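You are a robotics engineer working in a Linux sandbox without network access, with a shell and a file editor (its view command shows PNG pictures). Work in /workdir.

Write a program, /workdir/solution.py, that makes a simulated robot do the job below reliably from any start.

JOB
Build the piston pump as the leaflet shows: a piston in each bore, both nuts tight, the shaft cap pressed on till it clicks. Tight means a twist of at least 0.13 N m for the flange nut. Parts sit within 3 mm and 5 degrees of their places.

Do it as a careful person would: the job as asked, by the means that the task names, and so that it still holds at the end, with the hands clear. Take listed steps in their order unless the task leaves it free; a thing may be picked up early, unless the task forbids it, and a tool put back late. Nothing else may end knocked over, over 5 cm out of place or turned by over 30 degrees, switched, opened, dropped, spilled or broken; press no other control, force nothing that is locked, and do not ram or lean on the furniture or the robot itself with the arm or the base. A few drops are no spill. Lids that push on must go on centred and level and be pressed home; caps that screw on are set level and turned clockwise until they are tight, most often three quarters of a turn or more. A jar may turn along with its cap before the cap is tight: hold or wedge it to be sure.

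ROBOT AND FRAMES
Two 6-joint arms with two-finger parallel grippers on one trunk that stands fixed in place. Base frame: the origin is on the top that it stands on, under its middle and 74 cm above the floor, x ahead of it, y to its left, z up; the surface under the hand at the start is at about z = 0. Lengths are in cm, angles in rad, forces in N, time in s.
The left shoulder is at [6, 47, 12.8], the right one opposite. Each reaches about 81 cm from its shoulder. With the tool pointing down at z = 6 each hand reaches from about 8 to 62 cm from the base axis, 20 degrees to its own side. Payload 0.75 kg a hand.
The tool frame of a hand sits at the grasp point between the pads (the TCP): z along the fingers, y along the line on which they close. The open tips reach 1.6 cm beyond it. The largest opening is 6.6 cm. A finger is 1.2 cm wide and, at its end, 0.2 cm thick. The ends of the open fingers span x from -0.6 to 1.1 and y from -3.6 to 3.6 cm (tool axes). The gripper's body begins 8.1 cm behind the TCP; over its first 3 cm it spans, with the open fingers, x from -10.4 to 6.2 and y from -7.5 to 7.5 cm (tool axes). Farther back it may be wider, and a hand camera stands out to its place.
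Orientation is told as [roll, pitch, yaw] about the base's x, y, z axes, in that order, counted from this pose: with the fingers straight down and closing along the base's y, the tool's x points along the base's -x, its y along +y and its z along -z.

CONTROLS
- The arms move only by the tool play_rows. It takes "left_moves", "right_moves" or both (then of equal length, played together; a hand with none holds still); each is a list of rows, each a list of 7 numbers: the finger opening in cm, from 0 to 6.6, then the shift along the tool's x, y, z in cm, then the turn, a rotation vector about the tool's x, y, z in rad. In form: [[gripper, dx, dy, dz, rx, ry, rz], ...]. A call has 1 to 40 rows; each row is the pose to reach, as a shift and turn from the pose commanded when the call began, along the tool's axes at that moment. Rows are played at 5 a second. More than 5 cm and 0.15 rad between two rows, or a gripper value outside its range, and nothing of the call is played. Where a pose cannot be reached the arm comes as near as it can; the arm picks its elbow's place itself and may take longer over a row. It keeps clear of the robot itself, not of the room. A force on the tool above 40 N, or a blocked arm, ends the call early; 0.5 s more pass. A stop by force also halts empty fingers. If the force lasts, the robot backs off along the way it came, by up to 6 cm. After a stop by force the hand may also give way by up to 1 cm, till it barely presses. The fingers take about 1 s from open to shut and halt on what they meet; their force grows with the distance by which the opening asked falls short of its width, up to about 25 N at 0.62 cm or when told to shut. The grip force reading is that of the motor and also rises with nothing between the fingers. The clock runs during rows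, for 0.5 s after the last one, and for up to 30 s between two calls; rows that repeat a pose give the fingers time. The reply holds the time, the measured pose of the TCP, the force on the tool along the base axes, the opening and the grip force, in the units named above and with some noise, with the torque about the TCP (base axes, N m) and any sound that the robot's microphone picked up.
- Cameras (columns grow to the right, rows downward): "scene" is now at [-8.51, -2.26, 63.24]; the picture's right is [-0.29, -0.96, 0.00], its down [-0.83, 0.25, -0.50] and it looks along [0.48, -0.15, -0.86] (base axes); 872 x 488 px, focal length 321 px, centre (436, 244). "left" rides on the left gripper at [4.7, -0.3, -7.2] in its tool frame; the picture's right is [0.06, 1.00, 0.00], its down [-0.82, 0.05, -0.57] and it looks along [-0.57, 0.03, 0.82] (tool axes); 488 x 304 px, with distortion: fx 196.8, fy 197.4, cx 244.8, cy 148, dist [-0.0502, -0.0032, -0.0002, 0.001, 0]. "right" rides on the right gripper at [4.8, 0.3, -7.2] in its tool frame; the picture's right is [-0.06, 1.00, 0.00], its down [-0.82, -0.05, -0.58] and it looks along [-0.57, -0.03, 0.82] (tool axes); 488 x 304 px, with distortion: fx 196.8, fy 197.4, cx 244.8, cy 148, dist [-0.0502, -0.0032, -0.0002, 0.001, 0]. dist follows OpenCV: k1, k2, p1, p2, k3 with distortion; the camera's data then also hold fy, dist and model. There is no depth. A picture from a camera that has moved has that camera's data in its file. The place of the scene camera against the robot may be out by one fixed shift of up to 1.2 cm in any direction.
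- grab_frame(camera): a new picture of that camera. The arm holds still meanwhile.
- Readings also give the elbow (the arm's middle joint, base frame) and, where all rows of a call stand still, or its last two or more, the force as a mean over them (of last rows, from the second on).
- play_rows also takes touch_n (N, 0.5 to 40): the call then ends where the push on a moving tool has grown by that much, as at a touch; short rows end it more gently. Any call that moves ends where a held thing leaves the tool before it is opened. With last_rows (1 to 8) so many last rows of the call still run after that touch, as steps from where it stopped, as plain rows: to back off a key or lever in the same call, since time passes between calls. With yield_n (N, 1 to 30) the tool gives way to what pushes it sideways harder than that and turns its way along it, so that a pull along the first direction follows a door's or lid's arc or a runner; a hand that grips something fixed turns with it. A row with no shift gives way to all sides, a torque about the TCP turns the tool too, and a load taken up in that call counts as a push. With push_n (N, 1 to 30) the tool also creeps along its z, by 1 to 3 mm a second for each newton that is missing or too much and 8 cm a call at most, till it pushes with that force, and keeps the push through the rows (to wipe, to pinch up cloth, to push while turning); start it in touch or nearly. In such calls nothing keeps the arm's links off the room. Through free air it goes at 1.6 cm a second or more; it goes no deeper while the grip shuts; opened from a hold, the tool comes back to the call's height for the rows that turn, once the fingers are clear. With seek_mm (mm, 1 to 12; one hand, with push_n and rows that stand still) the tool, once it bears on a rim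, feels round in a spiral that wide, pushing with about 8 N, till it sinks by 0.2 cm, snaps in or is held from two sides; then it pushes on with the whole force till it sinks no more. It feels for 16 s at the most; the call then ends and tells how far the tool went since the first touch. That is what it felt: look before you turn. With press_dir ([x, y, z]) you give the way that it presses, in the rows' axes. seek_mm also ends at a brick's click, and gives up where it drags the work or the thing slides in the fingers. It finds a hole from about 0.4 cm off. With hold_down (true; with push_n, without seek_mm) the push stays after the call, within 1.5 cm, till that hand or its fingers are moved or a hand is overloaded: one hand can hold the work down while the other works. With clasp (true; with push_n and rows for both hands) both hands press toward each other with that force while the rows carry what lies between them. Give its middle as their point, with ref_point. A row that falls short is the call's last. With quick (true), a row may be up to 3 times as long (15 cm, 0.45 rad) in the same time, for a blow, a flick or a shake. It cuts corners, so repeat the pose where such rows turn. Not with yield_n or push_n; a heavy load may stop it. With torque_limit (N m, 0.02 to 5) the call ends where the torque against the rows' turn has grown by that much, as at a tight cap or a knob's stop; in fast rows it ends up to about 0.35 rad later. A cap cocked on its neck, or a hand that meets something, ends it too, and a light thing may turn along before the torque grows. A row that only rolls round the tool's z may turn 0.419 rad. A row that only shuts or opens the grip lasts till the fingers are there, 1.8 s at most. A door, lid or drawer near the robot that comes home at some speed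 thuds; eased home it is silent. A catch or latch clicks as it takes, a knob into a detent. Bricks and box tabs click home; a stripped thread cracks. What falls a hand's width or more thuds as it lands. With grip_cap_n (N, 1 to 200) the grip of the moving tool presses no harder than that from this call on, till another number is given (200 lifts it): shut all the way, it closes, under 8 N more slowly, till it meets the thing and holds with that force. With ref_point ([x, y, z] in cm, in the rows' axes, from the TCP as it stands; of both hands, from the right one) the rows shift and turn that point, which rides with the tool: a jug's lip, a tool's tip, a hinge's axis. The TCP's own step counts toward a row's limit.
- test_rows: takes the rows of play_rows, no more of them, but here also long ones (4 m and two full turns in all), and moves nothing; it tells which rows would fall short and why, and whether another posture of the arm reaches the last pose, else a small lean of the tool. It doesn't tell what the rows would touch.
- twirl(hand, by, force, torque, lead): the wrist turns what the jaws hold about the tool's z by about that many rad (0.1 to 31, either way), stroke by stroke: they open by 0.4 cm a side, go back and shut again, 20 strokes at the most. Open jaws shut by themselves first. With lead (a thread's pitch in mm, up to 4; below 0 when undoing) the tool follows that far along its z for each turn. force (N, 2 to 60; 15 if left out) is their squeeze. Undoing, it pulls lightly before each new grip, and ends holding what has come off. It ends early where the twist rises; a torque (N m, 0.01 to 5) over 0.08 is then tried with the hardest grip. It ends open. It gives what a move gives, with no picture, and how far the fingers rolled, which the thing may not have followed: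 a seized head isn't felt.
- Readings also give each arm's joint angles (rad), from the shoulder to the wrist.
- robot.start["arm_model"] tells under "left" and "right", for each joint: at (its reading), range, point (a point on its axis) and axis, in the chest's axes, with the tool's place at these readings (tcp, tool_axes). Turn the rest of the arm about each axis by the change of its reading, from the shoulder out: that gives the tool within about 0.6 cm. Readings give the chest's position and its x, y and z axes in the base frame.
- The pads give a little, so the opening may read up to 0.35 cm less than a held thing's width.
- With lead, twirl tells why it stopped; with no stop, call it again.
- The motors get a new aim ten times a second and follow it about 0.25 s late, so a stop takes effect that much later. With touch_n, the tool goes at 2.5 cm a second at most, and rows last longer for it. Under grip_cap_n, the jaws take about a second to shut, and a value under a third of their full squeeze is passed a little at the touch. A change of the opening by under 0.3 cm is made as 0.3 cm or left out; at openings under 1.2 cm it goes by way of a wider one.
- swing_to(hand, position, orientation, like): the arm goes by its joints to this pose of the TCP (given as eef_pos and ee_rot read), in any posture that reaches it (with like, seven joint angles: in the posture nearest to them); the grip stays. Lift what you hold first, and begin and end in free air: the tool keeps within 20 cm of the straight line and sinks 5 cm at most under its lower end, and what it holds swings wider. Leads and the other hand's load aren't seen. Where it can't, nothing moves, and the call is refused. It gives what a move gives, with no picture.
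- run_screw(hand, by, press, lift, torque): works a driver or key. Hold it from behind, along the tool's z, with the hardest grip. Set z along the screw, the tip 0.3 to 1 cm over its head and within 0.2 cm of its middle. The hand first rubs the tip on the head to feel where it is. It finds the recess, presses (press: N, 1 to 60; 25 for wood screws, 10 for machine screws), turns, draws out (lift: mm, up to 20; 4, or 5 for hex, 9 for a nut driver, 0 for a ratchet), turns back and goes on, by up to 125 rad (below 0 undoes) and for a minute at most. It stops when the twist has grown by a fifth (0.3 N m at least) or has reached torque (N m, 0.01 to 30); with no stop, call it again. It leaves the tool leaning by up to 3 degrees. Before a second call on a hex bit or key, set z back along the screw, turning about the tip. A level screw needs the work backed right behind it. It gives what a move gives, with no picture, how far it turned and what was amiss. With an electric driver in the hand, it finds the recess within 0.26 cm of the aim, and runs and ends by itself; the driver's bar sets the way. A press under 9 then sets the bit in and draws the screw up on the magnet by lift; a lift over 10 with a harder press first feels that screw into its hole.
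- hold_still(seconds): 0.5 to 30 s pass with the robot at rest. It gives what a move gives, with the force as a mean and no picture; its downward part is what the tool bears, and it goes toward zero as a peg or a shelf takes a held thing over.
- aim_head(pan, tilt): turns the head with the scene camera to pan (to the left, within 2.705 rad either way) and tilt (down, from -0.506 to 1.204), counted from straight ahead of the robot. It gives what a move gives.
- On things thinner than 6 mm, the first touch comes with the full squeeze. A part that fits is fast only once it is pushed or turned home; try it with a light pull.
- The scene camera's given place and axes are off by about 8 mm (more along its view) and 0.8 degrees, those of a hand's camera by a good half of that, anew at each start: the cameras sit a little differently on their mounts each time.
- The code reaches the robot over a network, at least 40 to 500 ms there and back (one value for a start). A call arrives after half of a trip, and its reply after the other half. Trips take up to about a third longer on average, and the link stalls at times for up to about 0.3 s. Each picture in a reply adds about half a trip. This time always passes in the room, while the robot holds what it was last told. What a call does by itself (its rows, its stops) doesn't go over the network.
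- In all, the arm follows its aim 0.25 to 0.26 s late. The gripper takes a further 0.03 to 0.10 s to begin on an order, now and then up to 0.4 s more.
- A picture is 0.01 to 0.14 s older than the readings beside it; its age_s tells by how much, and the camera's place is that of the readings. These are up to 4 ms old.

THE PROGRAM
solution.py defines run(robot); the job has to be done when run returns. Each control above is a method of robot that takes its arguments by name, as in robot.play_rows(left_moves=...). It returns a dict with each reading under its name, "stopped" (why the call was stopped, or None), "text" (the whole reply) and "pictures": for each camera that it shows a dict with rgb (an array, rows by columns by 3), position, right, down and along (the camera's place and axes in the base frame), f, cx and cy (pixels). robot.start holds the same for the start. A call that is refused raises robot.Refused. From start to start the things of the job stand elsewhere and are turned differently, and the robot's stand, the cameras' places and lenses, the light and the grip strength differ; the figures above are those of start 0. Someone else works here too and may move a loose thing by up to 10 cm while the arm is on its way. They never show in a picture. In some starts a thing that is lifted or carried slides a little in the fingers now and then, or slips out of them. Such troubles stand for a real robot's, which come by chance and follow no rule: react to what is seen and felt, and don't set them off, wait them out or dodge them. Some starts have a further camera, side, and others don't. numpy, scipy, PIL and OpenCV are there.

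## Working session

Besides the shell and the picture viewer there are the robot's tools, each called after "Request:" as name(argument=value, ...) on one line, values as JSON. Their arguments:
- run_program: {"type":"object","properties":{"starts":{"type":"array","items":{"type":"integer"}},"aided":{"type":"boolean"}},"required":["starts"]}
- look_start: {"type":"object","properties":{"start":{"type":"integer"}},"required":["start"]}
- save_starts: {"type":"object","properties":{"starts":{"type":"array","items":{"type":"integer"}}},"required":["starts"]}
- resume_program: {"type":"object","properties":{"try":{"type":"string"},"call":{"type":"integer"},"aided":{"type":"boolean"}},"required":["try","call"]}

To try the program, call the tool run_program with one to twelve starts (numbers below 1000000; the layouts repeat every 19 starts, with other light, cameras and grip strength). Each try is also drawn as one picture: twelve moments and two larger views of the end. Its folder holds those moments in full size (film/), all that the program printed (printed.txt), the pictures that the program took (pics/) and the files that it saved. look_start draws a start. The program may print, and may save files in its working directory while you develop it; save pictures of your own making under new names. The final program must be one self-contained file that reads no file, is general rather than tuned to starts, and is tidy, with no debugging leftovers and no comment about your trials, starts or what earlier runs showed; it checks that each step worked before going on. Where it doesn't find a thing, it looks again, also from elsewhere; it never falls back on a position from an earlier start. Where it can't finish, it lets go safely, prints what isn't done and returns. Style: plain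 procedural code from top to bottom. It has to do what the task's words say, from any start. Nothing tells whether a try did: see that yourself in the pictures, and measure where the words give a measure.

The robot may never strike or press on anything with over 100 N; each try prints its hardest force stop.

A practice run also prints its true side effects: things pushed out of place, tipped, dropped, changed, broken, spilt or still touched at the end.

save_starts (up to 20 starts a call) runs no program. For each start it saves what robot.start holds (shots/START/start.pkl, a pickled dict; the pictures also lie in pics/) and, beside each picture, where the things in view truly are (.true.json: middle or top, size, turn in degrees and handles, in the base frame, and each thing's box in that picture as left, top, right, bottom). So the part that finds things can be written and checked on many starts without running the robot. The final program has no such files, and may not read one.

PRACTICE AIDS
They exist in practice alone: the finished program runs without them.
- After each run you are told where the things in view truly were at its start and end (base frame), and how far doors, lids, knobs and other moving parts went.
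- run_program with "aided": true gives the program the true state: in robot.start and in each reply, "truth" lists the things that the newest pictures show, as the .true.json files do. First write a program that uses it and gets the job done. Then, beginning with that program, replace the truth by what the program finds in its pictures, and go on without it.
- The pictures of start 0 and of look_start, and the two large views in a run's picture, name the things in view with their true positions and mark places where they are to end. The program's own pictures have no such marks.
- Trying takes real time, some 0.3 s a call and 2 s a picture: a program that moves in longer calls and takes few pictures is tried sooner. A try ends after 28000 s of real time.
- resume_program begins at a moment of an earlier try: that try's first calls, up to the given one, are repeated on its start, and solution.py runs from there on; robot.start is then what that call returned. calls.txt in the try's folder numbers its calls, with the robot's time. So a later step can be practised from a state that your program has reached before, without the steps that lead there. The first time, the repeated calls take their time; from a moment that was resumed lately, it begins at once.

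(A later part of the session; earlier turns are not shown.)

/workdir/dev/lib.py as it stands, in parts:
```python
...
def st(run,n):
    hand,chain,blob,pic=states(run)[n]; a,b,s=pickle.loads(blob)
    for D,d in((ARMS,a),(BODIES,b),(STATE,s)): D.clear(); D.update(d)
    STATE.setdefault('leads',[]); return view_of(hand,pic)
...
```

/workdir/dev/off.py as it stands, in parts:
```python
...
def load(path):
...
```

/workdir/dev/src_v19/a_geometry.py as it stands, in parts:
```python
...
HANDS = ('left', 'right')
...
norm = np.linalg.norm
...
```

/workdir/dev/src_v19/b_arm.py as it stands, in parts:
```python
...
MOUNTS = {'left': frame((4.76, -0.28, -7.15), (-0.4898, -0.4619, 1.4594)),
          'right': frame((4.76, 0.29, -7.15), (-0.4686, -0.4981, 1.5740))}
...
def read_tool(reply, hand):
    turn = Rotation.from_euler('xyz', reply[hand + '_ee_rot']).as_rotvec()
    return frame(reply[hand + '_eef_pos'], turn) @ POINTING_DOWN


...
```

```bash
cd /workdir/runs/087_start158; n=$(grep -n "^STEP 14" trace.txt | cut -d: -f1); sed -n "$n,\$p" trace.txt | grep -n "^TAKE\|^  grip .* 0 ->\|MISHAP\|FOUND\|^PUT\|rests\|STOPPED" | cut -c1-130 | head -90; sed -n "$n,\$p" trace.txt | grep -v "^  look" | head -90 | cut -c1-160
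```

```text
2:TAKE nut 1 left tilt 0.60 [68.12 14.92  1.13]
21:  grip 1127 0 -> width 1.61 force 33.1
32:PUT nut 1 base [ 6.8   0.    5.2   0.    0.   -0.15]
190:!! MISHAP nut 1 ['carry', 'put', 'insert'] [45.8  -4.9   8.38]
240:!! FOUND nut 1 None [50.59  5.71 -0.02  0.01 -0.    0.83]
241:TAKE nut 1 left tilt 0.60 [50.59  5.71 -0.02]
254:  grip 1213 0 -> width 1.61 force 33.1
263:PUT nut 1 base [ 6.8   0.    5.2   0.    0.   -0.75]
351:!! MISHAP nut 1 ['carry', 'put', 'insert'] [46.37 -5.15  8.74]
390:!! FOUND nut 1 None [56.59 -1.01  0.08 -0.1  -0.01  2.95]
391:TAKE nut 1 left tilt 0.60 [56.59 -1.01  0.08]
406:  grip 1277 0 -> width 1.61 force 32.8
415:PUT nut 1 base [6.8  0.   5.2  0.   0.   0.45]
554:!! MISHAP nut 1 ['carry', 'put', 'insert'] [44.77 -4.9   8.63]
601:!! FOUND nut 1 None [50.42  5.51 -0.04  0.   -0.01  0.82]
602:TAKE nut 1 left tilt 0.60 [50.42  5.51 -0.04]
615:  grip 1362 0 -> width 1.61 force 33.1
624:PUT nut 1 base [ 6.8   0.    5.2   0.    0.   -0.75]
768:!! MISHAP nut 1 ['carry', 'put', 'insert'] [46.43 -4.85  8.54]
848:!! FOUND nut 1 None [50.08  5.77  0.46  0.08  0.02  0.77]
849:TAKE nut 1 left tilt 0.60 [50.08  5.77  0.46]
864:  grip 1456 0 -> width 1.61 force 32.6
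873:PUT nut 1 base [ 6.8  0.   5.2  0.   0.  -1.2]
920:!! MISHAP nut 1 ['carry', 'put', 'insert'] [45.46 -3.94  9.42]
997:!! FOUND nut 1 None [50.49  5.17  0.26  0.01  0.05  2.87]
998:TAKE nut 1 left tilt 0.60 [50.49  5.17  0.26]
1011:  grip 1500 0 -> width 1.61 force 32.9
1020:PUT nut 1 base [6.8  0.   5.2  0.   0.   0.45]
1093:!! MISHAP nut 1 ['carry', 'put', 'insert'] [45.04 -5.14  8.84]
1164:!! FOUND nut 1 None [50.39  5.66 -0.11 -0.    0.    0.8 ]
1165:TAKE nut 1 left tilt 0.60 [50.39  5.66 -0.11]
1178:  grip 1557 0 -> width 1.61 force 33.6
1189:PUT nut 1 base [ 6.8   0.    5.2   0.    0.   -0.75]
1276:!! MISHAP nut 1 ['carry', 'put', 'insert'] [46.21 -4.77  8.91]
1398:!! FOUND nut 1 None [49.87  5.56  0.5   0.06  0.02  0.8 ]
1399:TAKE nut 1 left tilt 0.60 [49.87  5.56  0.5 ]
1412:  grip 1630 0 -> width 1.61 force 32.8
1421:PUT nut 1 base [ 6.8  0.   5.2  0.   0.  -1.2]
1533:!! MISHAP nut 1 ['carry', 'put', 'insert'] [45.58 -4.95  8.44]
1694:!! FOUND nut 1 None [50.19  5.31 -0.14 -0.    0.    0.8 ]
1695:TAKE nut 1 left tilt 0.60 [50.19  5.31 -0.14]
1708:  grip 1718 0 -> width 1.61 force 32.9
1717:PUT nut 1 base [ 6.8  0.   5.2  0.   0.  -0.3]
1899:!! MISHAP nut 1 ['carry', 'put', 'insert'] [46.91 -4.49  8.92]
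2018:!! FOUND nut 1 None [50.15  5.55  0.32  0.02 -0.    0.74]
2019:TAKE nut 1 left tilt 0.60 [50.15  5.55  0.32]
2032:  grip 1836 0 -> width 1.61 force 33.0
2041:PUT nut 1 base [ 6.8   0.    5.2  -0.   -0.   -1.65]
2085:!! MISHAP nut 1 ['carry', 'put', 'insert'] [44.95 -4.78  9.54]
2229:!! FOUND nut 1 None [50.07  5.68  0.22  0.03  0.    1.85]
2230:TAKE nut 1 left tilt 0.60 [50.07  5.68  0.22]
2244:  grip 1893 0 -> width 1.61 force 32.9
2253:PUT nut 1 base [6.8 0.  5.2 0.  0.  0.3]
2317:!! MISHAP nut 1 ['carry', 'put', 'insert'] [46.27 -4.42  8.64]
2366:!! FOUND nut 1 None [56.46 -1.01 -0.06 -0.02  0.    0.76]
2367:TAKE nut 1 left tilt 0.60 [56.46 -1.01 -0.06]
2382:  grip 1945 0 -> width 1.61 force 33.1
2391:PUT nut 1 base [ 6.8  0.   5.2  0.   0.  -1.2]
2550:!! MISHAP nut 1 ['carry', 'put', 'insert'] [45.5  -4.59  8.65]
2609:!! FOUND nut 1 None [56.63 -0.75 -0.08  0.    0.    0.79]
2610:TAKE nut 1 left tilt 0.60 [56.63 -0.75 -0.08]
2623:  grip 2039 0 -> width 1.61 force 32.9
2634:PUT nut 1 base [ 6.8  0.   5.2  0.   0.  -0.3]
2797:!! MISHAP nut 1 ['carry', 'put', 'insert'] [46.29 -3.95  8.67]
2889:!! FOUND nut 1 None [49.88  5.7   0.28  0.01  0.01  0.76]
2890:TAKE nut 1 left tilt 0.60 [49.88  5.7   0.28]
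2905:  grip 2142 0 -> width 1.61 force 32.9
2914:PUT nut 1 base [ 6.8   0.    5.2  -0.   -0.   -1.65]
2963:!! MISHAP nut 1 ['carry', 'put', 'insert'] [44.81 -4.47  8.47]
2965:!! STOPPED 2161 stopped in row 20 (left hand): the held thing left the tool; the commanded pose is now the
STEP 14 nuts
TAKE nut 1 left tilt 0.60 [68.12 14.92  1.13]
  travel 1119 right [ 32. -47.  36.] miss [0.09 0.04 0.  ] t 1947.0
  travel 1120 left [64.92 16.69 14.05] miss [0.34 0.14 0.25] t 1951.4
    fit left fingers 0.86/1.00 [ 0. -0. -0.  0. -0.  0.]
    fit shaft rack   0.66/0.35 [ 0.04 -0.31  0.08 -0.   -0.    0.  ]
    fit shaft rack   0.73/0.35 [-0.03 -0.37 -0.02  0.   -0.01  0.  ]
    fit nut 1        0.80/1.00 [ 0.    0.    0.02  0.   -0.   -0.  ]
    fit nut 1        0.80/1.00 [ 0.   -0.    0.02  0.   -0.   -0.  ]
  travel 1122 left [67.87 15.08  7.55] miss [-0.07 -0.11  0.24] t 1953.1
    dive 1123 [-0.4  0.9 -4.1] rot [-2. -5.  0.] n 3 trim [ 2.  1. -9.  3.  4. -3.]
    fit left fingers 0.86/1.00 [ 0. -0. -0.  0. -0. -0.]
    fit shaft rack   0.61/0.61 [-0.1  -0.26 -0.11 -0.   -0.   -0.  ]
    fit shaft rack   0.66/0.61 [-0.1  -0.25 -0.1  -0.   -0.01  0.  ]
    fit nut 1        0.81/1.00 [ 0.   -0.   -0.   -0.    0.    0.01]
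    fit nut 1        0.81/1.00 [0.03 0.03 0.02 0.   0.   0.  ]
    dive 1125 [ 2.   2.8 -0.5] rot [-4.  1. -4.] n 4 trim [ 1. -4. -1.  2. -0. -1.]
    dive 1126 [-0.2  0.1 -0.9] rot [ 3. -2. -1.] n 5 trim [ 1. -3. -4.  3.  2. -2.]
  grip 1127 0 -> width 1.61 force 33.1
    slide 1128 [67.74 15.22  5.94]
    fit nut 1        0.19/0.78 [ 0.01  0.04  0.06  0.01 -0.01  0.  ]
    fit nut 1        0.61/0.78 [ 0.09  0.09 -0.55 -0.01  0.02  0.01]
    fit ev 23
    fit ev -4
    fit nut 1        0.69/0.78 [ 0.5   0.61 -0.22  0.04 -0.01  0.25]
    fit ev 35
    fit ev 23
  hold True [-1.44 -0.05 -1.49  0.79  0.27  2.47]
PUT nut 1 base [ 6.8   0.    5.2   0.    0.   -0.15]
  travel 1130 left [46.03 -3.67 12.09] miss [0.05 0.08 1.01] t 1966.7
    fit base         0.59/0.23 [-0.29 -0.1   0.15  0.    0.01  0.  ]
    fit shaft        0.47/0.16 [ 0.04 -0.01 -0.06 -0.    0.    0.01]
    fit housing      0.71/0.52 [-0.05  0.01  0.07  0.    0.    0.  ]
    fit nut 1        0.77/0.95 [-0.04 -0.03 -0.02 -0.01 -0.    0.01]
    fit nut 1        0.78/0.95 [-0.06 -0.05 -0.03 -0.01 -0.    0.02]
    fit nut 1        0.79/0.95 [-0.24 -0.2  -0.13 -0.03  0.01  0.05]
  hold True [-1.42 -0.04 -1.54  0.79  0.25  2.48]
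    dive 1132 [ 0.4 -2.6 -1.4] rot [-1. -6.  5.] n 1 trim [ 2. -5.  6.  4. -7. -3.]
    fit base         0.71/0.22 [-0.08 -0.02  0.05  0.    0.    0.  ]
    fit shaft        0.62/0.18 [ 0.01  0.   -0.05 -0.    0.    0.01]
    fit housing      0.70/0.50 [-0.02  0.   -0.01  0.    0.   -0.  ]
    fit nut 1        0.68/0.97 [-0.   -0.01 -0.   -0.   -0.    0.01]
    fit nut 1        0.68/0.97 [ 0.   -0.01 -0.   -0.   -0.    0.01]
    fit nut 1        0.68/0.97 [-0.32 -0.25 -0.18 -0.03  0.02  0.03]
  hold True [-1.41 -0.03 -1.54  0.79  0.24  2.49]
    dive 1134 [-0.2  0.4 -0.6] rot [ 3. -2. -1.] n 2 trim [ 1. -4.  2.  7. -5. -5.]
    dive 1135 [1.4 0.4 4.3] rot [11.  4. -0.] n 2 trim [ 1. -4.  2.  7. -5. -5.]
    lower 1136 [46.12 -3.7   8.94] lag [1.8 0.4 5.3] [-0.6, 0.4, 6.8]
    lower 1137 [46.2  -3.83  8.78] lag [3.4 0.3 6.5] [4.6, -5.1, 10.5]
    lower 1138 [46.   -3.64  8.85] lag [2.8 0.  8.9] [7.2, -9.7, 6.3]
  pushed 1138 left 0.42 [ 0.8 -0.2  4.2]
    lower 1139 [45.99 -3.64  8.85] lag [-0.  -0.1  0.8] [2.3, -1.2, 5.0]
    fit nut 1        0.50/0.97 [ 0.   -0.02  0.04 -0.    0.01  0.01]
    fit nut 1        0.51/0.97 [ 0.   -0.02  0.05 -0.01  0.01  0.01]
    fit nut 1        0.66/0.97 [ 0.18  0.09  0.12  0.07 -0.14  0.02]
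    fit ev 54
    fit ev 43
  hold True [-1.51 -0.01 -1.32  0.99  0.28  2.44]
    slide 1141 [45.85 -4.24 10.58]
    fit base         0.64/0.27 [-0.08 -0.04  0.06 -0.    0.    0.  ]
    fit shaft        0.57/0.19 [ 0.02 -0.02 -0.01 -0.    0.    0.  ]
    fit housing      0.60/0.47 [ 0.01 -0.    0.01 -0.    0.    0.  ]
    fit nut 1        0.64/1.00 [-0.02  0.01 -0.01  0.01  0.    0.  ]
    fit nut 1        0.64/1.00 [-0.03  0.   -0.01  0.01  0.01  0.  ]
    fit nut 1        0.64/1.00 [-0.07 -0.02 -0.02  0.01  0.01  0.  ]
  hold True [-1.5  -0.03 -1.34  0.99  0.29  2.45]
    dive 1143 [ 1.  -0.7  0.8] rot [ 0. -4.  3.] n 3 trim [ 1. -4.  3.  7. -7. -6.]
    dive 1144 [-0.2  1.5 -0.8] rot [ 2. -3.  1.] n 4 trim [ -0.  -5.   3.  11.  -8. -10.]
    dive 1145 [-0.6 -1.   0. ] rot [ 2. -2.  0.] n 5 trim [  0.  -4.   1.  12.  -7. -11.]
    dive 1146 [-0.4 -0.4  1. ] rot [ 1. -0. -1.] n 6 trim [  1.  -3.  -0.  12.  -7. -10.]
    dive 1147 [ 2.1 -0.   4.6] rot [ 4.  5. -3.] n 6 trim [  1.  -3.  -0.  12.  -7. -10.]
    lower 1148 [46.04 -3.61  8.9 ] lag [2.8 0.1 5.6] [-0.5, -2.3, 8.6]
    lower 1149 [46.1  -3.64  8.85] lag [3.5 0.4 8.4] [1.3, -1.7, 10.1]
  pushed 1149 left 0.50 [3.6 0.3 5. ]
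    lower 1150 [46.14 -3.67  8.86] lag [0.5 0.1 0.9] [0.9, -0.4, 3.1]
    fit nut 1        0.60/1.00 [ 0.04  0.02  0.04  0.03 -0.04 -0.01]
    fit nut 1        0.60/1.00 [ 0.03  0.01  0.03  0.03 -0.04 -0.01]
    fit nut 1        0.68/1.00 [-0.34 -0.24 -0.11  0.03 -0.05  0.01]
    fit ev 10
    fit ev 7
  hold True [-1.51 -0.03 -1.29  1.05  0.32  2.42]
    slide 1152 [46.02 -4.41 10.26]
    fit base         0.52/0.24 [-0.24 -0.12  0.26  0.    0.01  0.  ]
    fit shaft        0.80/0.18 [-0.02 -0.04 -0.   -0.    0.    0.  ]
    fit housing      0.60/0.52 [ 0.02  0.    0.04 -0.    0.    0.  ]
    fit nut 1        0.61/1.00 [-0.11 -0.07 -0.03  0.    0.   -0.  ]
    fit nut 1        0.61/1.00 [-0.12 -0.08 -0.03  0.    0.   -0.  ]
    fit nut 1        0.65/1.00 [-0.07 -0.12 -0.21  0.08 -0.27 -0.02]
  hold True [-1.44 -0.03 -1.4   1.05  0.33  2.42]
    dive 1154 [ 0.4 -1.5  0.7] rot [-0.  3. -4.] n 7 trim [ 2. -2. -2.  8. -4. -6.]
```

```bash
cd /workdir/dev; cat > /tmp/b5.py <<'E'
exec(open('/workdir/dev/lib.py').read())
for r in sorted(glob.glob('/workdir/runs/087_*')+glob.glob('/workdir/runs/085_*')+glob.glob('/workdir/runs/084_*')):
    L=pickle.load(open(r+'/log.pkl','rb')); last=L[0][2]; D={h:[] for h in HANDS}; st=last
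    for n,kw,rep in L[1:]:
        if not isinstance(rep,dict): continue
        if n=='grab_frame':
            h=kw['camera']; p=rep['pictures'][h]; T=read_tool(last,h); C=T@MOUNTS[h]
            ax=np.transpose([p['right'],p['down'],p['along']])
            D[h].append((T[:3,:3],p['position']-C[:3,3],Rotation.from_matrix(C[:3,:3].T@ax).as_rotvec()))
            keys=list(rep)
        else: last=rep
    for h in HANDS:
        if not D[h]: continue
        A=np.vstack([np.c_[np.eye(3),R] for R,_,_ in D[h]]); y=np.concatenate([d for _,d,_ in D[h]])
        x=np.linalg.lstsq(A,y,rcond=None)[0]; T=read_tool(st,h)
        print(r.split('/')[-1],h,'start yaw %.2f'%st[h+'_ee_rot'][2],'start shift',(st['pictures'][h]['position']-(T@MOUNTS[h])[:3,3]).round(2),'base',x[:3].round(2),'tool',x[3:].round(2),'res %.3f'%np.std(y-A@x),'rot',np.median([e for _,_,e in D[h]],0).round(4),flush=True)
    del L
print(keys)
E
python3 /tmp/b5.py
```

```text
084_start140 left start yaw -0.00 start shift [ 0.02 -0.06 -0.02] base [ 0.02 -0.06 -0.02] tool [-0.01 -0.01 -0.01] res 0.025 rot [-0.     0.002  0.   ]
084_start140 right start yaw 0.00 start shift [ 0.03 -0.18 -0.05] base [ 0.01 -0.17 -0.08] tool [-0.01 -0.   -0.  ] res 0.027 rot [-0.001  0.001 -0.001]
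084_start141 left start yaw 0.00 start shift [0.07 0.01 0.01] base [ 0.05  0.02 -0.02] tool [-0.01 -0.01 -0.01] res 0.028 rot [-0.001  0.001 -0.001]
084_start141 right start yaw 0.00 start shift [ 0.14  0.04 -0.05] base [ 0.13  0.04 -0.05] tool [-0.   -0.02  0.02] res 0.032 rot [ 0.001  0.    -0.001]
084_start142 left start yaw -0.00 start shift [ 0.04  0.04 -0.01] base [ 0.03  0.04 -0.02] tool [-0.01  0.01  0.01] res 0.033 rot [ 0.001 -0.001  0.001]
084_start142 right start yaw 0.00 start shift [ 0.16  0.09 -0.08] base [ 0.19  0.11 -0.08] tool [-0.01  0.01  0.  ] res 0.034 rot [-0.001 -0.     0.002]
084_start143 left start yaw -0.00 start shift [-0.02 -0.02 -0.01] base [-0.03 -0.   -0.  ] tool [-0.01 -0.01  0.  ] res 0.023 rot [-0.002  0.001  0.001]
084_start143 right start yaw 0.00 start shift [-0.12  0.02 -0.09] base [-0.15 -0.   -0.03] tool [-0.02 -0.02  0.01] res 0.021 rot [-0.    -0.001 -0.   ]
084_start144 left start yaw -0.00 start shift [-0.02 -0.02 -0.02] base [-0.02 -0.05 -0.04] tool [-0.01 -0.   -0.02] res 0.022 rot [0.001 0.001 0.   ]
084_start144 right start yaw 0.00 start shift [-0.09 -0.12 -0.1 ] base [-0.12 -0.12 -0.05] tool [-0.01 -0.01  0.02] res 0.023 rot [-0.001  0.001  0.001]
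084_start145 left start yaw -0.00 start shift [-0.03 -0.03 -0.  ] base [-0.04 -0.01 -0.01] tool [-0.01 -0.01 -0.  ] res 0.023 rot [-0.001 -0.     0.001]
084_start145 right start yaw 0.00 start shift [-0.13 -0.02 -0.06] base [-0.16  0.01 -0.03] tool [-0.   -0.02  0.03] res 0.025 rot [ 0.    -0.001  0.   ]
084_start146 left start yaw -0.00 start shift [-0.01 -0.04 -0.01] base [-0.02 -0.05 -0.03] tool [-0.02 -0.   -0.01] res 0.025 rot [0.001 0.001 0.   ]
084_start146 right start yaw 0.00 start shift [-0.07 -0.16 -0.07] base [-0.08 -0.15 -0.07] tool [-0.01 -0.01  0.  ] res 0.026 rot [-0.001  0.001  0.   ]
084_start147 left start yaw -0.00 start shift [-0.02  0.   -0.02] base [-0.06  0.    0.03] tool [-0.01 -0.02  0.05] res 0.031 rot [ 0.    -0.001  0.002]
084_start147 right start yaw 0.00 start shift [-0.18  0.01 -0.06] base [-0.2   0.03 -0.08] tool [-0.01 -0.01  0.01] res 0.028 rot [-0.    -0.001  0.003]
084_start148 left start yaw 0.00 start shift [ 0.03  0.04 -0.  ] base [0.02 0.04 0.01] tool [-0.02 -0.01  0.03] res 0.029 rot [-0.001  0.002 -0.001]
084_start148 right start yaw 0.00 start shift [ 0.12  0.08 -0.03] base [ 0.1   0.09 -0.06] tool [-0.01 -0.01 -0.  ] res 0.031 rot [ 0.     0.001 -0.002]
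084_start149 left start yaw -0.00 start shift [-0.04 -0.01 -0.01] base [-0.04 -0.02 -0.  ] tool [-0.01 -0.01  0.01] res 0.027 rot [-0.    -0.001  0.002]
084_start149 right start yaw -0.00 start shift [-0.1  -0.06 -0.04] base [-0.13 -0.04 -0.11] tool [-0.02 -0.   -0.06] res 0.024 rot [-0.    -0.001  0.001]
084_start150 left start yaw 0.00 start shift [ 0.    0.06 -0.02] base [-0.01  0.04 -0.01] tool [-0. -0.  0.] res 0.021 rot [ 0.001  0.001 -0.001]
084_start150 right start yaw 0.00 start shift [ 0.14  0.13 -0.3 ] base [-0.03  0.14 -0.08] tool [-0.18 -0.01  0.2 ] res 0.022 rot [0.    0.002 0.   ]
084_start151 left start yaw -0.00 start shift [-0.06 -0.    0.01] base [-0.07  0.   -0.  ] tool [-0.01 -0.01  0.01] res 0.023 rot [-0.     0.001  0.   ]
084_start151 right start yaw 0.00 start shift [-0.17  0.05 -0.1 ] base [-0.2   0.05 -0.09] tool [-0.03  0.    0.02] res 0.023 rot [-0.     0.    -0.001]
085_start140 left start yaw -0.00 start shift [ 0.02 -0.06 -0.02] base [ 0.   -0.04 -0.01] tool [-0.01 -0.01  0.  ] res 0.026 rot [-0.     0.002 -0.   ]
085_start140 right start yaw 0.00 start shift [ 0.03 -0.18 -0.05] base [-0.   -0.18 -0.07] tool [-0.01 -0.01 -0.  ] res 0.032 rot [-0.001  0.001 -0.001]
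085_start143 left start yaw -0.00 start shift [-0.02 -0.02 -0.01] base [-0.04 -0.01 -0.02] tool [-0.01 -0.01 -0.  ] res 0.025 rot [-0.001  0.     0.001]
085_start143 right start yaw 0.00 start shift [-0.12  0.02 -0.09] base [-0.13 -0.01 -0.04] tool [-0.02 -0.    0.01] res 0.024 rot [-0.    -0.001 -0.   ]
085_start145 left start yaw -0.00 start shift [-0.03 -0.03 -0.  ] base [-0.04 -0.02 -0.02] tool [-0.01 -0.01 -0.01] res 0.024 rot [-0.001 -0.     0.   ]
085_start145 right start yaw 0.00 start shift [-0.13 -0.02 -0.06] base [-0.15 -0.01 -0.07] tool [ 0. -0. -0.] res 0.022 rot [-0.    -0.     0.001]
085_start151 left start yaw -0.00 start shift [-0.06 -0.    0.01] base [-0.07  0.01 -0.03] tool [-0.01 -0.01 -0.  ] res 0.026 rot [-0.     0.001 -0.   ]
085_start151 right start yaw 0.00 start shift [-0.17  0.05 -0.1 ] base [-0.2   0.05 -0.11] tool [-0.03 -0.01  0.01] res 0.022 rot [-0.001  0.001 -0.001]
085_start4 left start yaw -0.00 start shift [-0.01  0.04  0.02] base [-0.01  0.04 -0.01] tool [-0.   -0.01  0.01] res 0.026 rot [-0.001  0.    -0.001]
085_start4 right start yaw 0.00 start shift [ 0.    0.14 -0.03] base [-0.02  0.14 -0.06] tool [-0.01 -0.   -0.  ] res 0.021 rot [ 0.001  0.    -0.001]
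085_start6 left start yaw 0.00 start shift [-0.06 -0.02  0.02] base [-0.06  0.02 -0.02] tool [-0.03 -0.01  0.01] res 0.028 rot [ 0.001 -0.    -0.   ]
085_start6 right start yaw 0.00 start shift [-0.18  0.03 -0.08] base [-0.18  0.05 -0.09] tool [-0.01  0.    0.  ] res 0.022 rot [0.001 0.    0.001]
087_start158 left start yaw 0.00 start shift [ 0.55 -0.02 -0.75] base [ 0.04 -0.01  0.  ] tool [-0.54  0.02  0.76] res 0.024 rot [ 0.001 -0.    -0.   ]
087_start158 right start yaw 0.00 start shift [ 0.15 -0.07 -0.07] base [ 0.12 -0.08 -0.05] tool [-0.01 -0.01  0.01] res 0.023 rot [0.001 0.001 0.002]
087_start177 left start yaw 0.00 start shift [-0.03  0.01 -0.  ] base [-0.03  0.   -0.03] tool [-0.01 -0.01 -0.01] res 0.034 rot [-0.    -0.001  0.001]
087_start177 right start yaw 0.00 start shift [-0.13  0.02 -0.05] base [-0.14  0.01 -0.04] tool [-0.01 -0.    0.02] res 0.030 rot [ 0.    -0.001  0.001]
087_start196 left start yaw 0.00 start shift [-0.04  0.01 -0.  ] base [-0.04  0.01 -0.01] tool [-0.01 -0.01 -0.  ] res 0.027 rot [0.001 0.    0.   ]
087_start196 right start yaw 0.00 start shift [-0.14  0.02 -0.06] base [-0.16  0.05 -0.05] tool [-0.01 -0.01  0.02] res 0.030 rot [-0.     0.001  0.001]
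087_start215 left start yaw 0.00 start shift [ 0.01 -0.05 -0.01] base [ 0.03 -0.03 -0.02] tool [-0.01 -0.01 -0.02] res 0.039 rot [-0.     0.002 -0.001]
087_start215 right start yaw 0.00 start shift [ 0.08 -0.12 -0.05] base [ 0.05 -0.11 -0.05] tool [-0.02 -0.02  0.  ] res 0.027 rot [ 0.     0.002 -0.001]
087_start234 left start yaw 0.00 start shift [-0.    0.04 -0.02] base [-0.02  0.03 -0.02] tool [-0.01  0.01 -0.02] res 0.041 rot [ 0.     0.001 -0.   ]
087_start234 right start yaw 0.00 start shift [-0.01  0.14 -0.02] base [-0.04  0.13 -0.05] tool [-0.02 -0.02  0.01] res 0.031 rot [-0.     0.001  0.   ]
087_start253 left start yaw -0.00 start shift [ 0.05 -0.02 -0.04] base [ 0.05  0.02 -0.01] tool [-0.01 -0.01  0.01] res 0.025 rot [0.    0.001 0.001]
087_start253 right start yaw 0.00 start shift [-0.06 -0.   -0.24] base [ 0.17 -0.   -0.07] tool [0.23 0.   0.17] res 0.024 rot [-0.001  0.     0.001]
['stopped', 'text', 'taken', 'pictures']
```

Request:
save_starts(starts=[76,77,78,79,80,81,82,83,84,85,86,87,88,89,90,91,92,93,94,95])

```text
shots/76: start.pkl, pics/000_scene.true.json, pics/000_right.true.json, pics/000_left.true.json, pics/000_side.true.json
shots/77: start.pkl, pics/000_scene.true.json, pics/000_right.true.json, pics/000_left.true.json, pics/000_side.true.json
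shots/78: start.pkl, pics/000_scene.true.json, pics/000_right.true.json, pics/000_left.true.json, pics/000_side.true.json
shots/79: start.pkl, pics/000_scene.true.json, pics/000_right.true.json, pics/000_left.true.json, pics/000_side.true.json
shots/80: start.pkl, pics/000_scene.true.json, pics/000_right.true.json, pics/000_left.true.json, pics/000_side.true.json
shots/81: start.pkl, pics/000_scene.true.json, pics/000_right.true.json, pics/000_left.true.json, pics/000_side.true.json
shots/82: start.pkl, pics/000_scene.true.json, pics/000_right.true.json, pics/000_left.true.json, pics/000_side.true.json
shots/83: start.pkl, pics/000_scene.true.json, pics/000_right.true.json, pics/000_left.true.json, pics/000_side.true.json
shots/84: start.pkl, pics/000_scene.true.json, pics/000_right.true.json, pics/000_left.true.json, pics/000_side.true.json
shots/85: start.pkl, pics/000_scene.true.json, pics/000_right.true.json, pics/000_left.true.json, pics/000_side.true.json
shots/86: start.pkl, pics/000_scene.true.json, pics/000_right.true.json, pics/000_left.true.json
shots/87: start.pkl, pics/000_scene.true.json, pics/000_right.true.json, pics/000_left.true.json, pics/000_side.true.json
shots/88: start.pkl, pics/000_scene.true.json, pics/000_right.true.json, pics/000_left.true.json, pics/000_side.true.json
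shots/89: start.pkl, pics/000_scene.true.json, pics/000_right.true.json, pics/000_left.true.json, pics/000_side.true.json
shots/90: start.pkl, pics/000_scene.true.json, pics/000_right.true.json, pics/000_left.true.json, pics/000_side.true.json
shots/91: start.pkl, pics/000_scene.true.json, pics/000_right.true.json, pics/000_left.true.json, pics/000_side.true.json
shots/92: start.pkl, pics/000_scene.true.json, pics/000_right.true.json, pics/000_left.true.json, pics/000_side.true.json
shots/93: start.pkl, pics/000_scene.true.json, pics/000_right.true.json, pics/000_left.true.json, pics/000_side.true.json
shots/94: start.pkl, pics/000_scene.true.json, pics/000_right.true.json, pics/000_left.true.json, pics/000_side.true.json
shots/95: start.pkl, pics/000_scene.true.json, pics/000_right.true.json, pics/000_left.true.json
```

Request:
save_starts(starts=[96,97,98,99,100,101,102,103,104,105,106,107,108,109,110,111,112,113,114,115])

```text
shots/96: start.pkl, pics/000_scene.true.json, pics/000_right.true.json, pics/000_left.true.json, pics/000_side.true.json
shots/97: start.pkl, pics/000_scene.true.json, pics/000_right.true.json, pics/000_left.true.json, pics/000_side.true.json
shots/98: start.pkl, pics/000_scene.true.json, pics/000_right.true.json, pics/000_left.true.json
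shots/99: start.pkl, pics/000_scene.true.json, pics/000_right.true.json, pics/000_left.true.json, pics/000_side.true.json
shots/100: start.pkl, pics/000_scene.true.json, pics/000_right.true.json, pics/000_left.true.json, pics/000_side.true.json
shots/101: start.pkl, pics/000_scene.true.json, pics/000_right.true.json, pics/000_left.true.json, pics/000_side.true.json
shots/102: start.pkl, pics/000_scene.true.json, pics/000_right.true.json, pics/000_left.true.json, pics/000_side.true.json
shots/103: start.pkl, pics/000_scene.true.json, pics/000_right.true.json, pics/000_left.true.json, pics/000_side.true.json
shots/104: start.pkl, pics/000_scene.true.json, pics/000_right.true.json, pics/000_left.true.json, pics/000_side.true.json
shots/105: start.pkl, pics/000_scene.true.json, pics/000_right.true.json, pics/000_left.true.json
shots/106: start.pkl, pics/000_scene.true.json, pics/000_right.true.json, pics/000_left.true.json, pics/000_side.true.json
shots/107: start.pkl, pics/000_scene.true.json, pics/000_right.true.json, pics/000_left.true.json, pics/000_side.true.json
shots/108: start.pkl, pics/000_scene.true.json, pics/000_right.true.json, pics/000_left.true.json
shots/109: start.pkl, pics/000_scene.true.json, pics/000_right.true.json, pics/000_left.true.json, pics/000_side.true.json
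shots/110: start.pkl, pics/000_scene.true.json, pics/000_right.true.json, pics/000_left.true.json, pics/000_side.true.json
shots/111: start.pkl, pics/000_scene.true.json, pics/000_right.true.json, pics/000_left.true.json, pics/000_side.true.json
shots/112: start.pkl, pics/000_scene.true.json, pics/000_right.true.json, pics/000_left.true.json, pics/000_side.true.json
shots/113: start.pkl, pics/000_scene.true.json, pics/000_right.true.json, pics/000_left.true.json
shots/114: start.pkl, pics/000_scene.true.json, pics/000_right.true.json, pics/000_left.true.json
shots/115: start.pkl, pics/000_scene.true.json, pics/000_right.true.json, pics/000_left.true.json
```

Request:
save_starts(starts=[116,117,118,119,120,121,122,123,124,125,126,127,128,129,130,131,132,133,137,139])

```text
shots/116: start.pkl, pics/000_scene.true.json, pics/000_right.true.json, pics/000_left.true.json
shots/117: start.pkl, pics/000_scene.true.json, pics/000_right.true.json, pics/000_left.true.json, pics/000_side.true.json
shots/118: start.pkl, pics/000_scene.true.json, pics/000_right.true.json, pics/000_left.true.json
shots/119: start.pkl, pics/000_scene.true.json, pics/000_right.true.json, pics/000_left.true.json, pics/000_side.true.json
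shots/120: start.pkl, pics/000_scene.true.json, pics/000_right.true.json, pics/000_left.true.json, pics/000_side.true.json
shots/121: start.pkl, pics/000_scene.true.json, pics/000_right.true.json, pics/000_left.true.json
shots/122: start.pkl, pics/000_scene.true.json, pics/000_right.true.json, pics/000_left.true.json
shots/123: start.pkl, pics/000_scene.true.json, pics/000_right.true.json, pics/000_left.true.json, pics/000_side.true.json
shots/124: start.pkl, pics/000_scene.true.json, pics/000_right.true.json, pics/000_left.true.json, pics/000_side.true.json
shots/125: start.pkl, pics/000_scene.true.json, pics/000_right.true.json, pics/000_left.true.json
shots/126: start.pkl, pics/000_scene.true.json, pics/000_right.true.json, pics/000_left.true.json, pics/000_side.true.json
shots/127: start.pkl, pics/000_scene.true.json, pics/000_right.true.json, pics/000_left.true.json, pics/000_side.true.json
shots/128: start.pkl, pics/000_scene.true.json, pics/000_right.true.json, pics/000_left.true.json
shots/129: start.pkl, pics/000_scene.true.json, pics/000_right.true.json, pics/000_left.true.json
shots/130: start.pkl, pics/000_scene.true.json, pics/000_right.true.json, pics/000_left.true.json
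shots/131: start.pkl, pics/000_scene.true.json, pics/000_right.true.json, pics/000_left.true.json, pics/000_side.true.json
shots/132: start.pkl, pics/000_scene.true.json, pics/000_right.true.json, pics/000_left.true.json
shots/133: start.pkl, pics/000_scene.true.json, pics/000_right.true.json, pics/000_left.true.json, pics/000_side.true.json
shots/137: start.pkl, pics/000_scene.true.json, pics/000_right.true.json, pics/000_left.true.json, pics/000_side.true.json
shots/139: start.pkl, pics/000_scene.true.json, pics/000_right.true.json, pics/000_left.true.json, pics/000_side.true.json
```

```bash
cd /workdir/dev; cat > /tmp/b6.py <<'E'
exec(open('/workdir/dev/lib.py').read())
fs=sorted(glob.glob('/workdir/shots/*/start.pkl'),key=lambda f:int(f.split('/')[-2])); print(len(fs)); S={h:[] for h in HANDS}
for f in fs:
    st=pickle.load(open(f,'rb')); out=[]; odd=False
    for h in HANDS:
        p=st['pictures'][h]; C=read_tool(st,h)@MOUNTS[h]; ax=np.transpose([p['right'],p['down'],p['along']])
        d=p['position']-C[:3,3]; e=Rotation.from_matrix(C[:3,:3].T@ax).as_rotvec(); S[h].append(d)
        odd|=norm(d)>(0.11 if h=='left' else 0.24) or norm(e)>0.005 or abs(p['f']-196.8)>0.1
        out+=[h,d.round(2),e.round(3),p['f'],p['rgb'].shape[:2]]
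    if odd: print(f.split('/')[-2],*out)
E
python3 /tmp/b6.py
```

```text
79
9 left [ 0.07 -0.09  0.03] [-0.     0.002  0.   ] 196.8 (304, 488) right [ 0.17 -0.13 -0.06] [-0.002  0.001  0.   ] 196.8 (304, 488)
17 left [ 0.07  0.04 -0.02] [-0.    -0.001 -0.   ] 196.8 (304, 488) right [ 0.32  0.02 -0.24] [-0.001 -0.001  0.002] 196.8 (304, 488)
79 left [-0.01 -0.04 -0.01] [-0.003  0.001 -0.   ] 196.8 (304, 488) right [-0.15 -0.18 -0.06] [-0.002  0.    -0.   ] 196.8 (304, 488)
80 left [ 0.05 -0.02 -0.03] [-0.002  0.001 -0.   ] 196.8 (304, 488) right [-0.1  -0.08 -0.27] [-0.001  0.002  0.001] 196.8 (304, 488)
86 left [ 0.04 -0.    0.01] [0.    0.002 0.   ] 196.8 (304, 488) right [ 0.11 -0.2  -0.09] [0.    0.001 0.002] 196.8 (304, 488)
88 left [ 0.12  0.03 -0.08] [-0.002  0.     0.   ] 196.8 (304, 488) right [ 0.16  0.05 -0.05] [-0.001 -0.001  0.001] 196.8 (304, 488)
111 left [-0.03 -0.   -0.01] [0.001 0.002 0.001] 196.8 (304, 488) right [-0.    0.04 -0.24] [-0.     0.002  0.   ] 196.8 (304, 488)
117 left [0.02 0.01 0.01] [-0.     0.001  0.   ] 196.8 (304, 488) right [ 0.36  0.06 -0.37] [-0.  0.  0.] 196.8 (304, 488)
127 left [ 0.05 -0.01 -0.04] [-0.001 -0.     0.002] 196.8 (304, 488) right [ 0.24 -0.04 -0.1 ] [-0.002 -0.002  0.002] 196.8 (304, 488)
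132 left [ 0.12  0.05 -0.18] [-0.001  0.001 -0.   ] 196.8 (304, 488) right [-0.01  0.13 -0.06] [ 0.    -0.001  0.   ] 196.8 (304, 488)
133 left [-0.11  0.01 -0.07] [ 0.001  0.    -0.   ] 196.8 (304, 488) right [-0.09  0.13 -0.06] [-0.    -0.001  0.001] 196.8 (304, 488)
```

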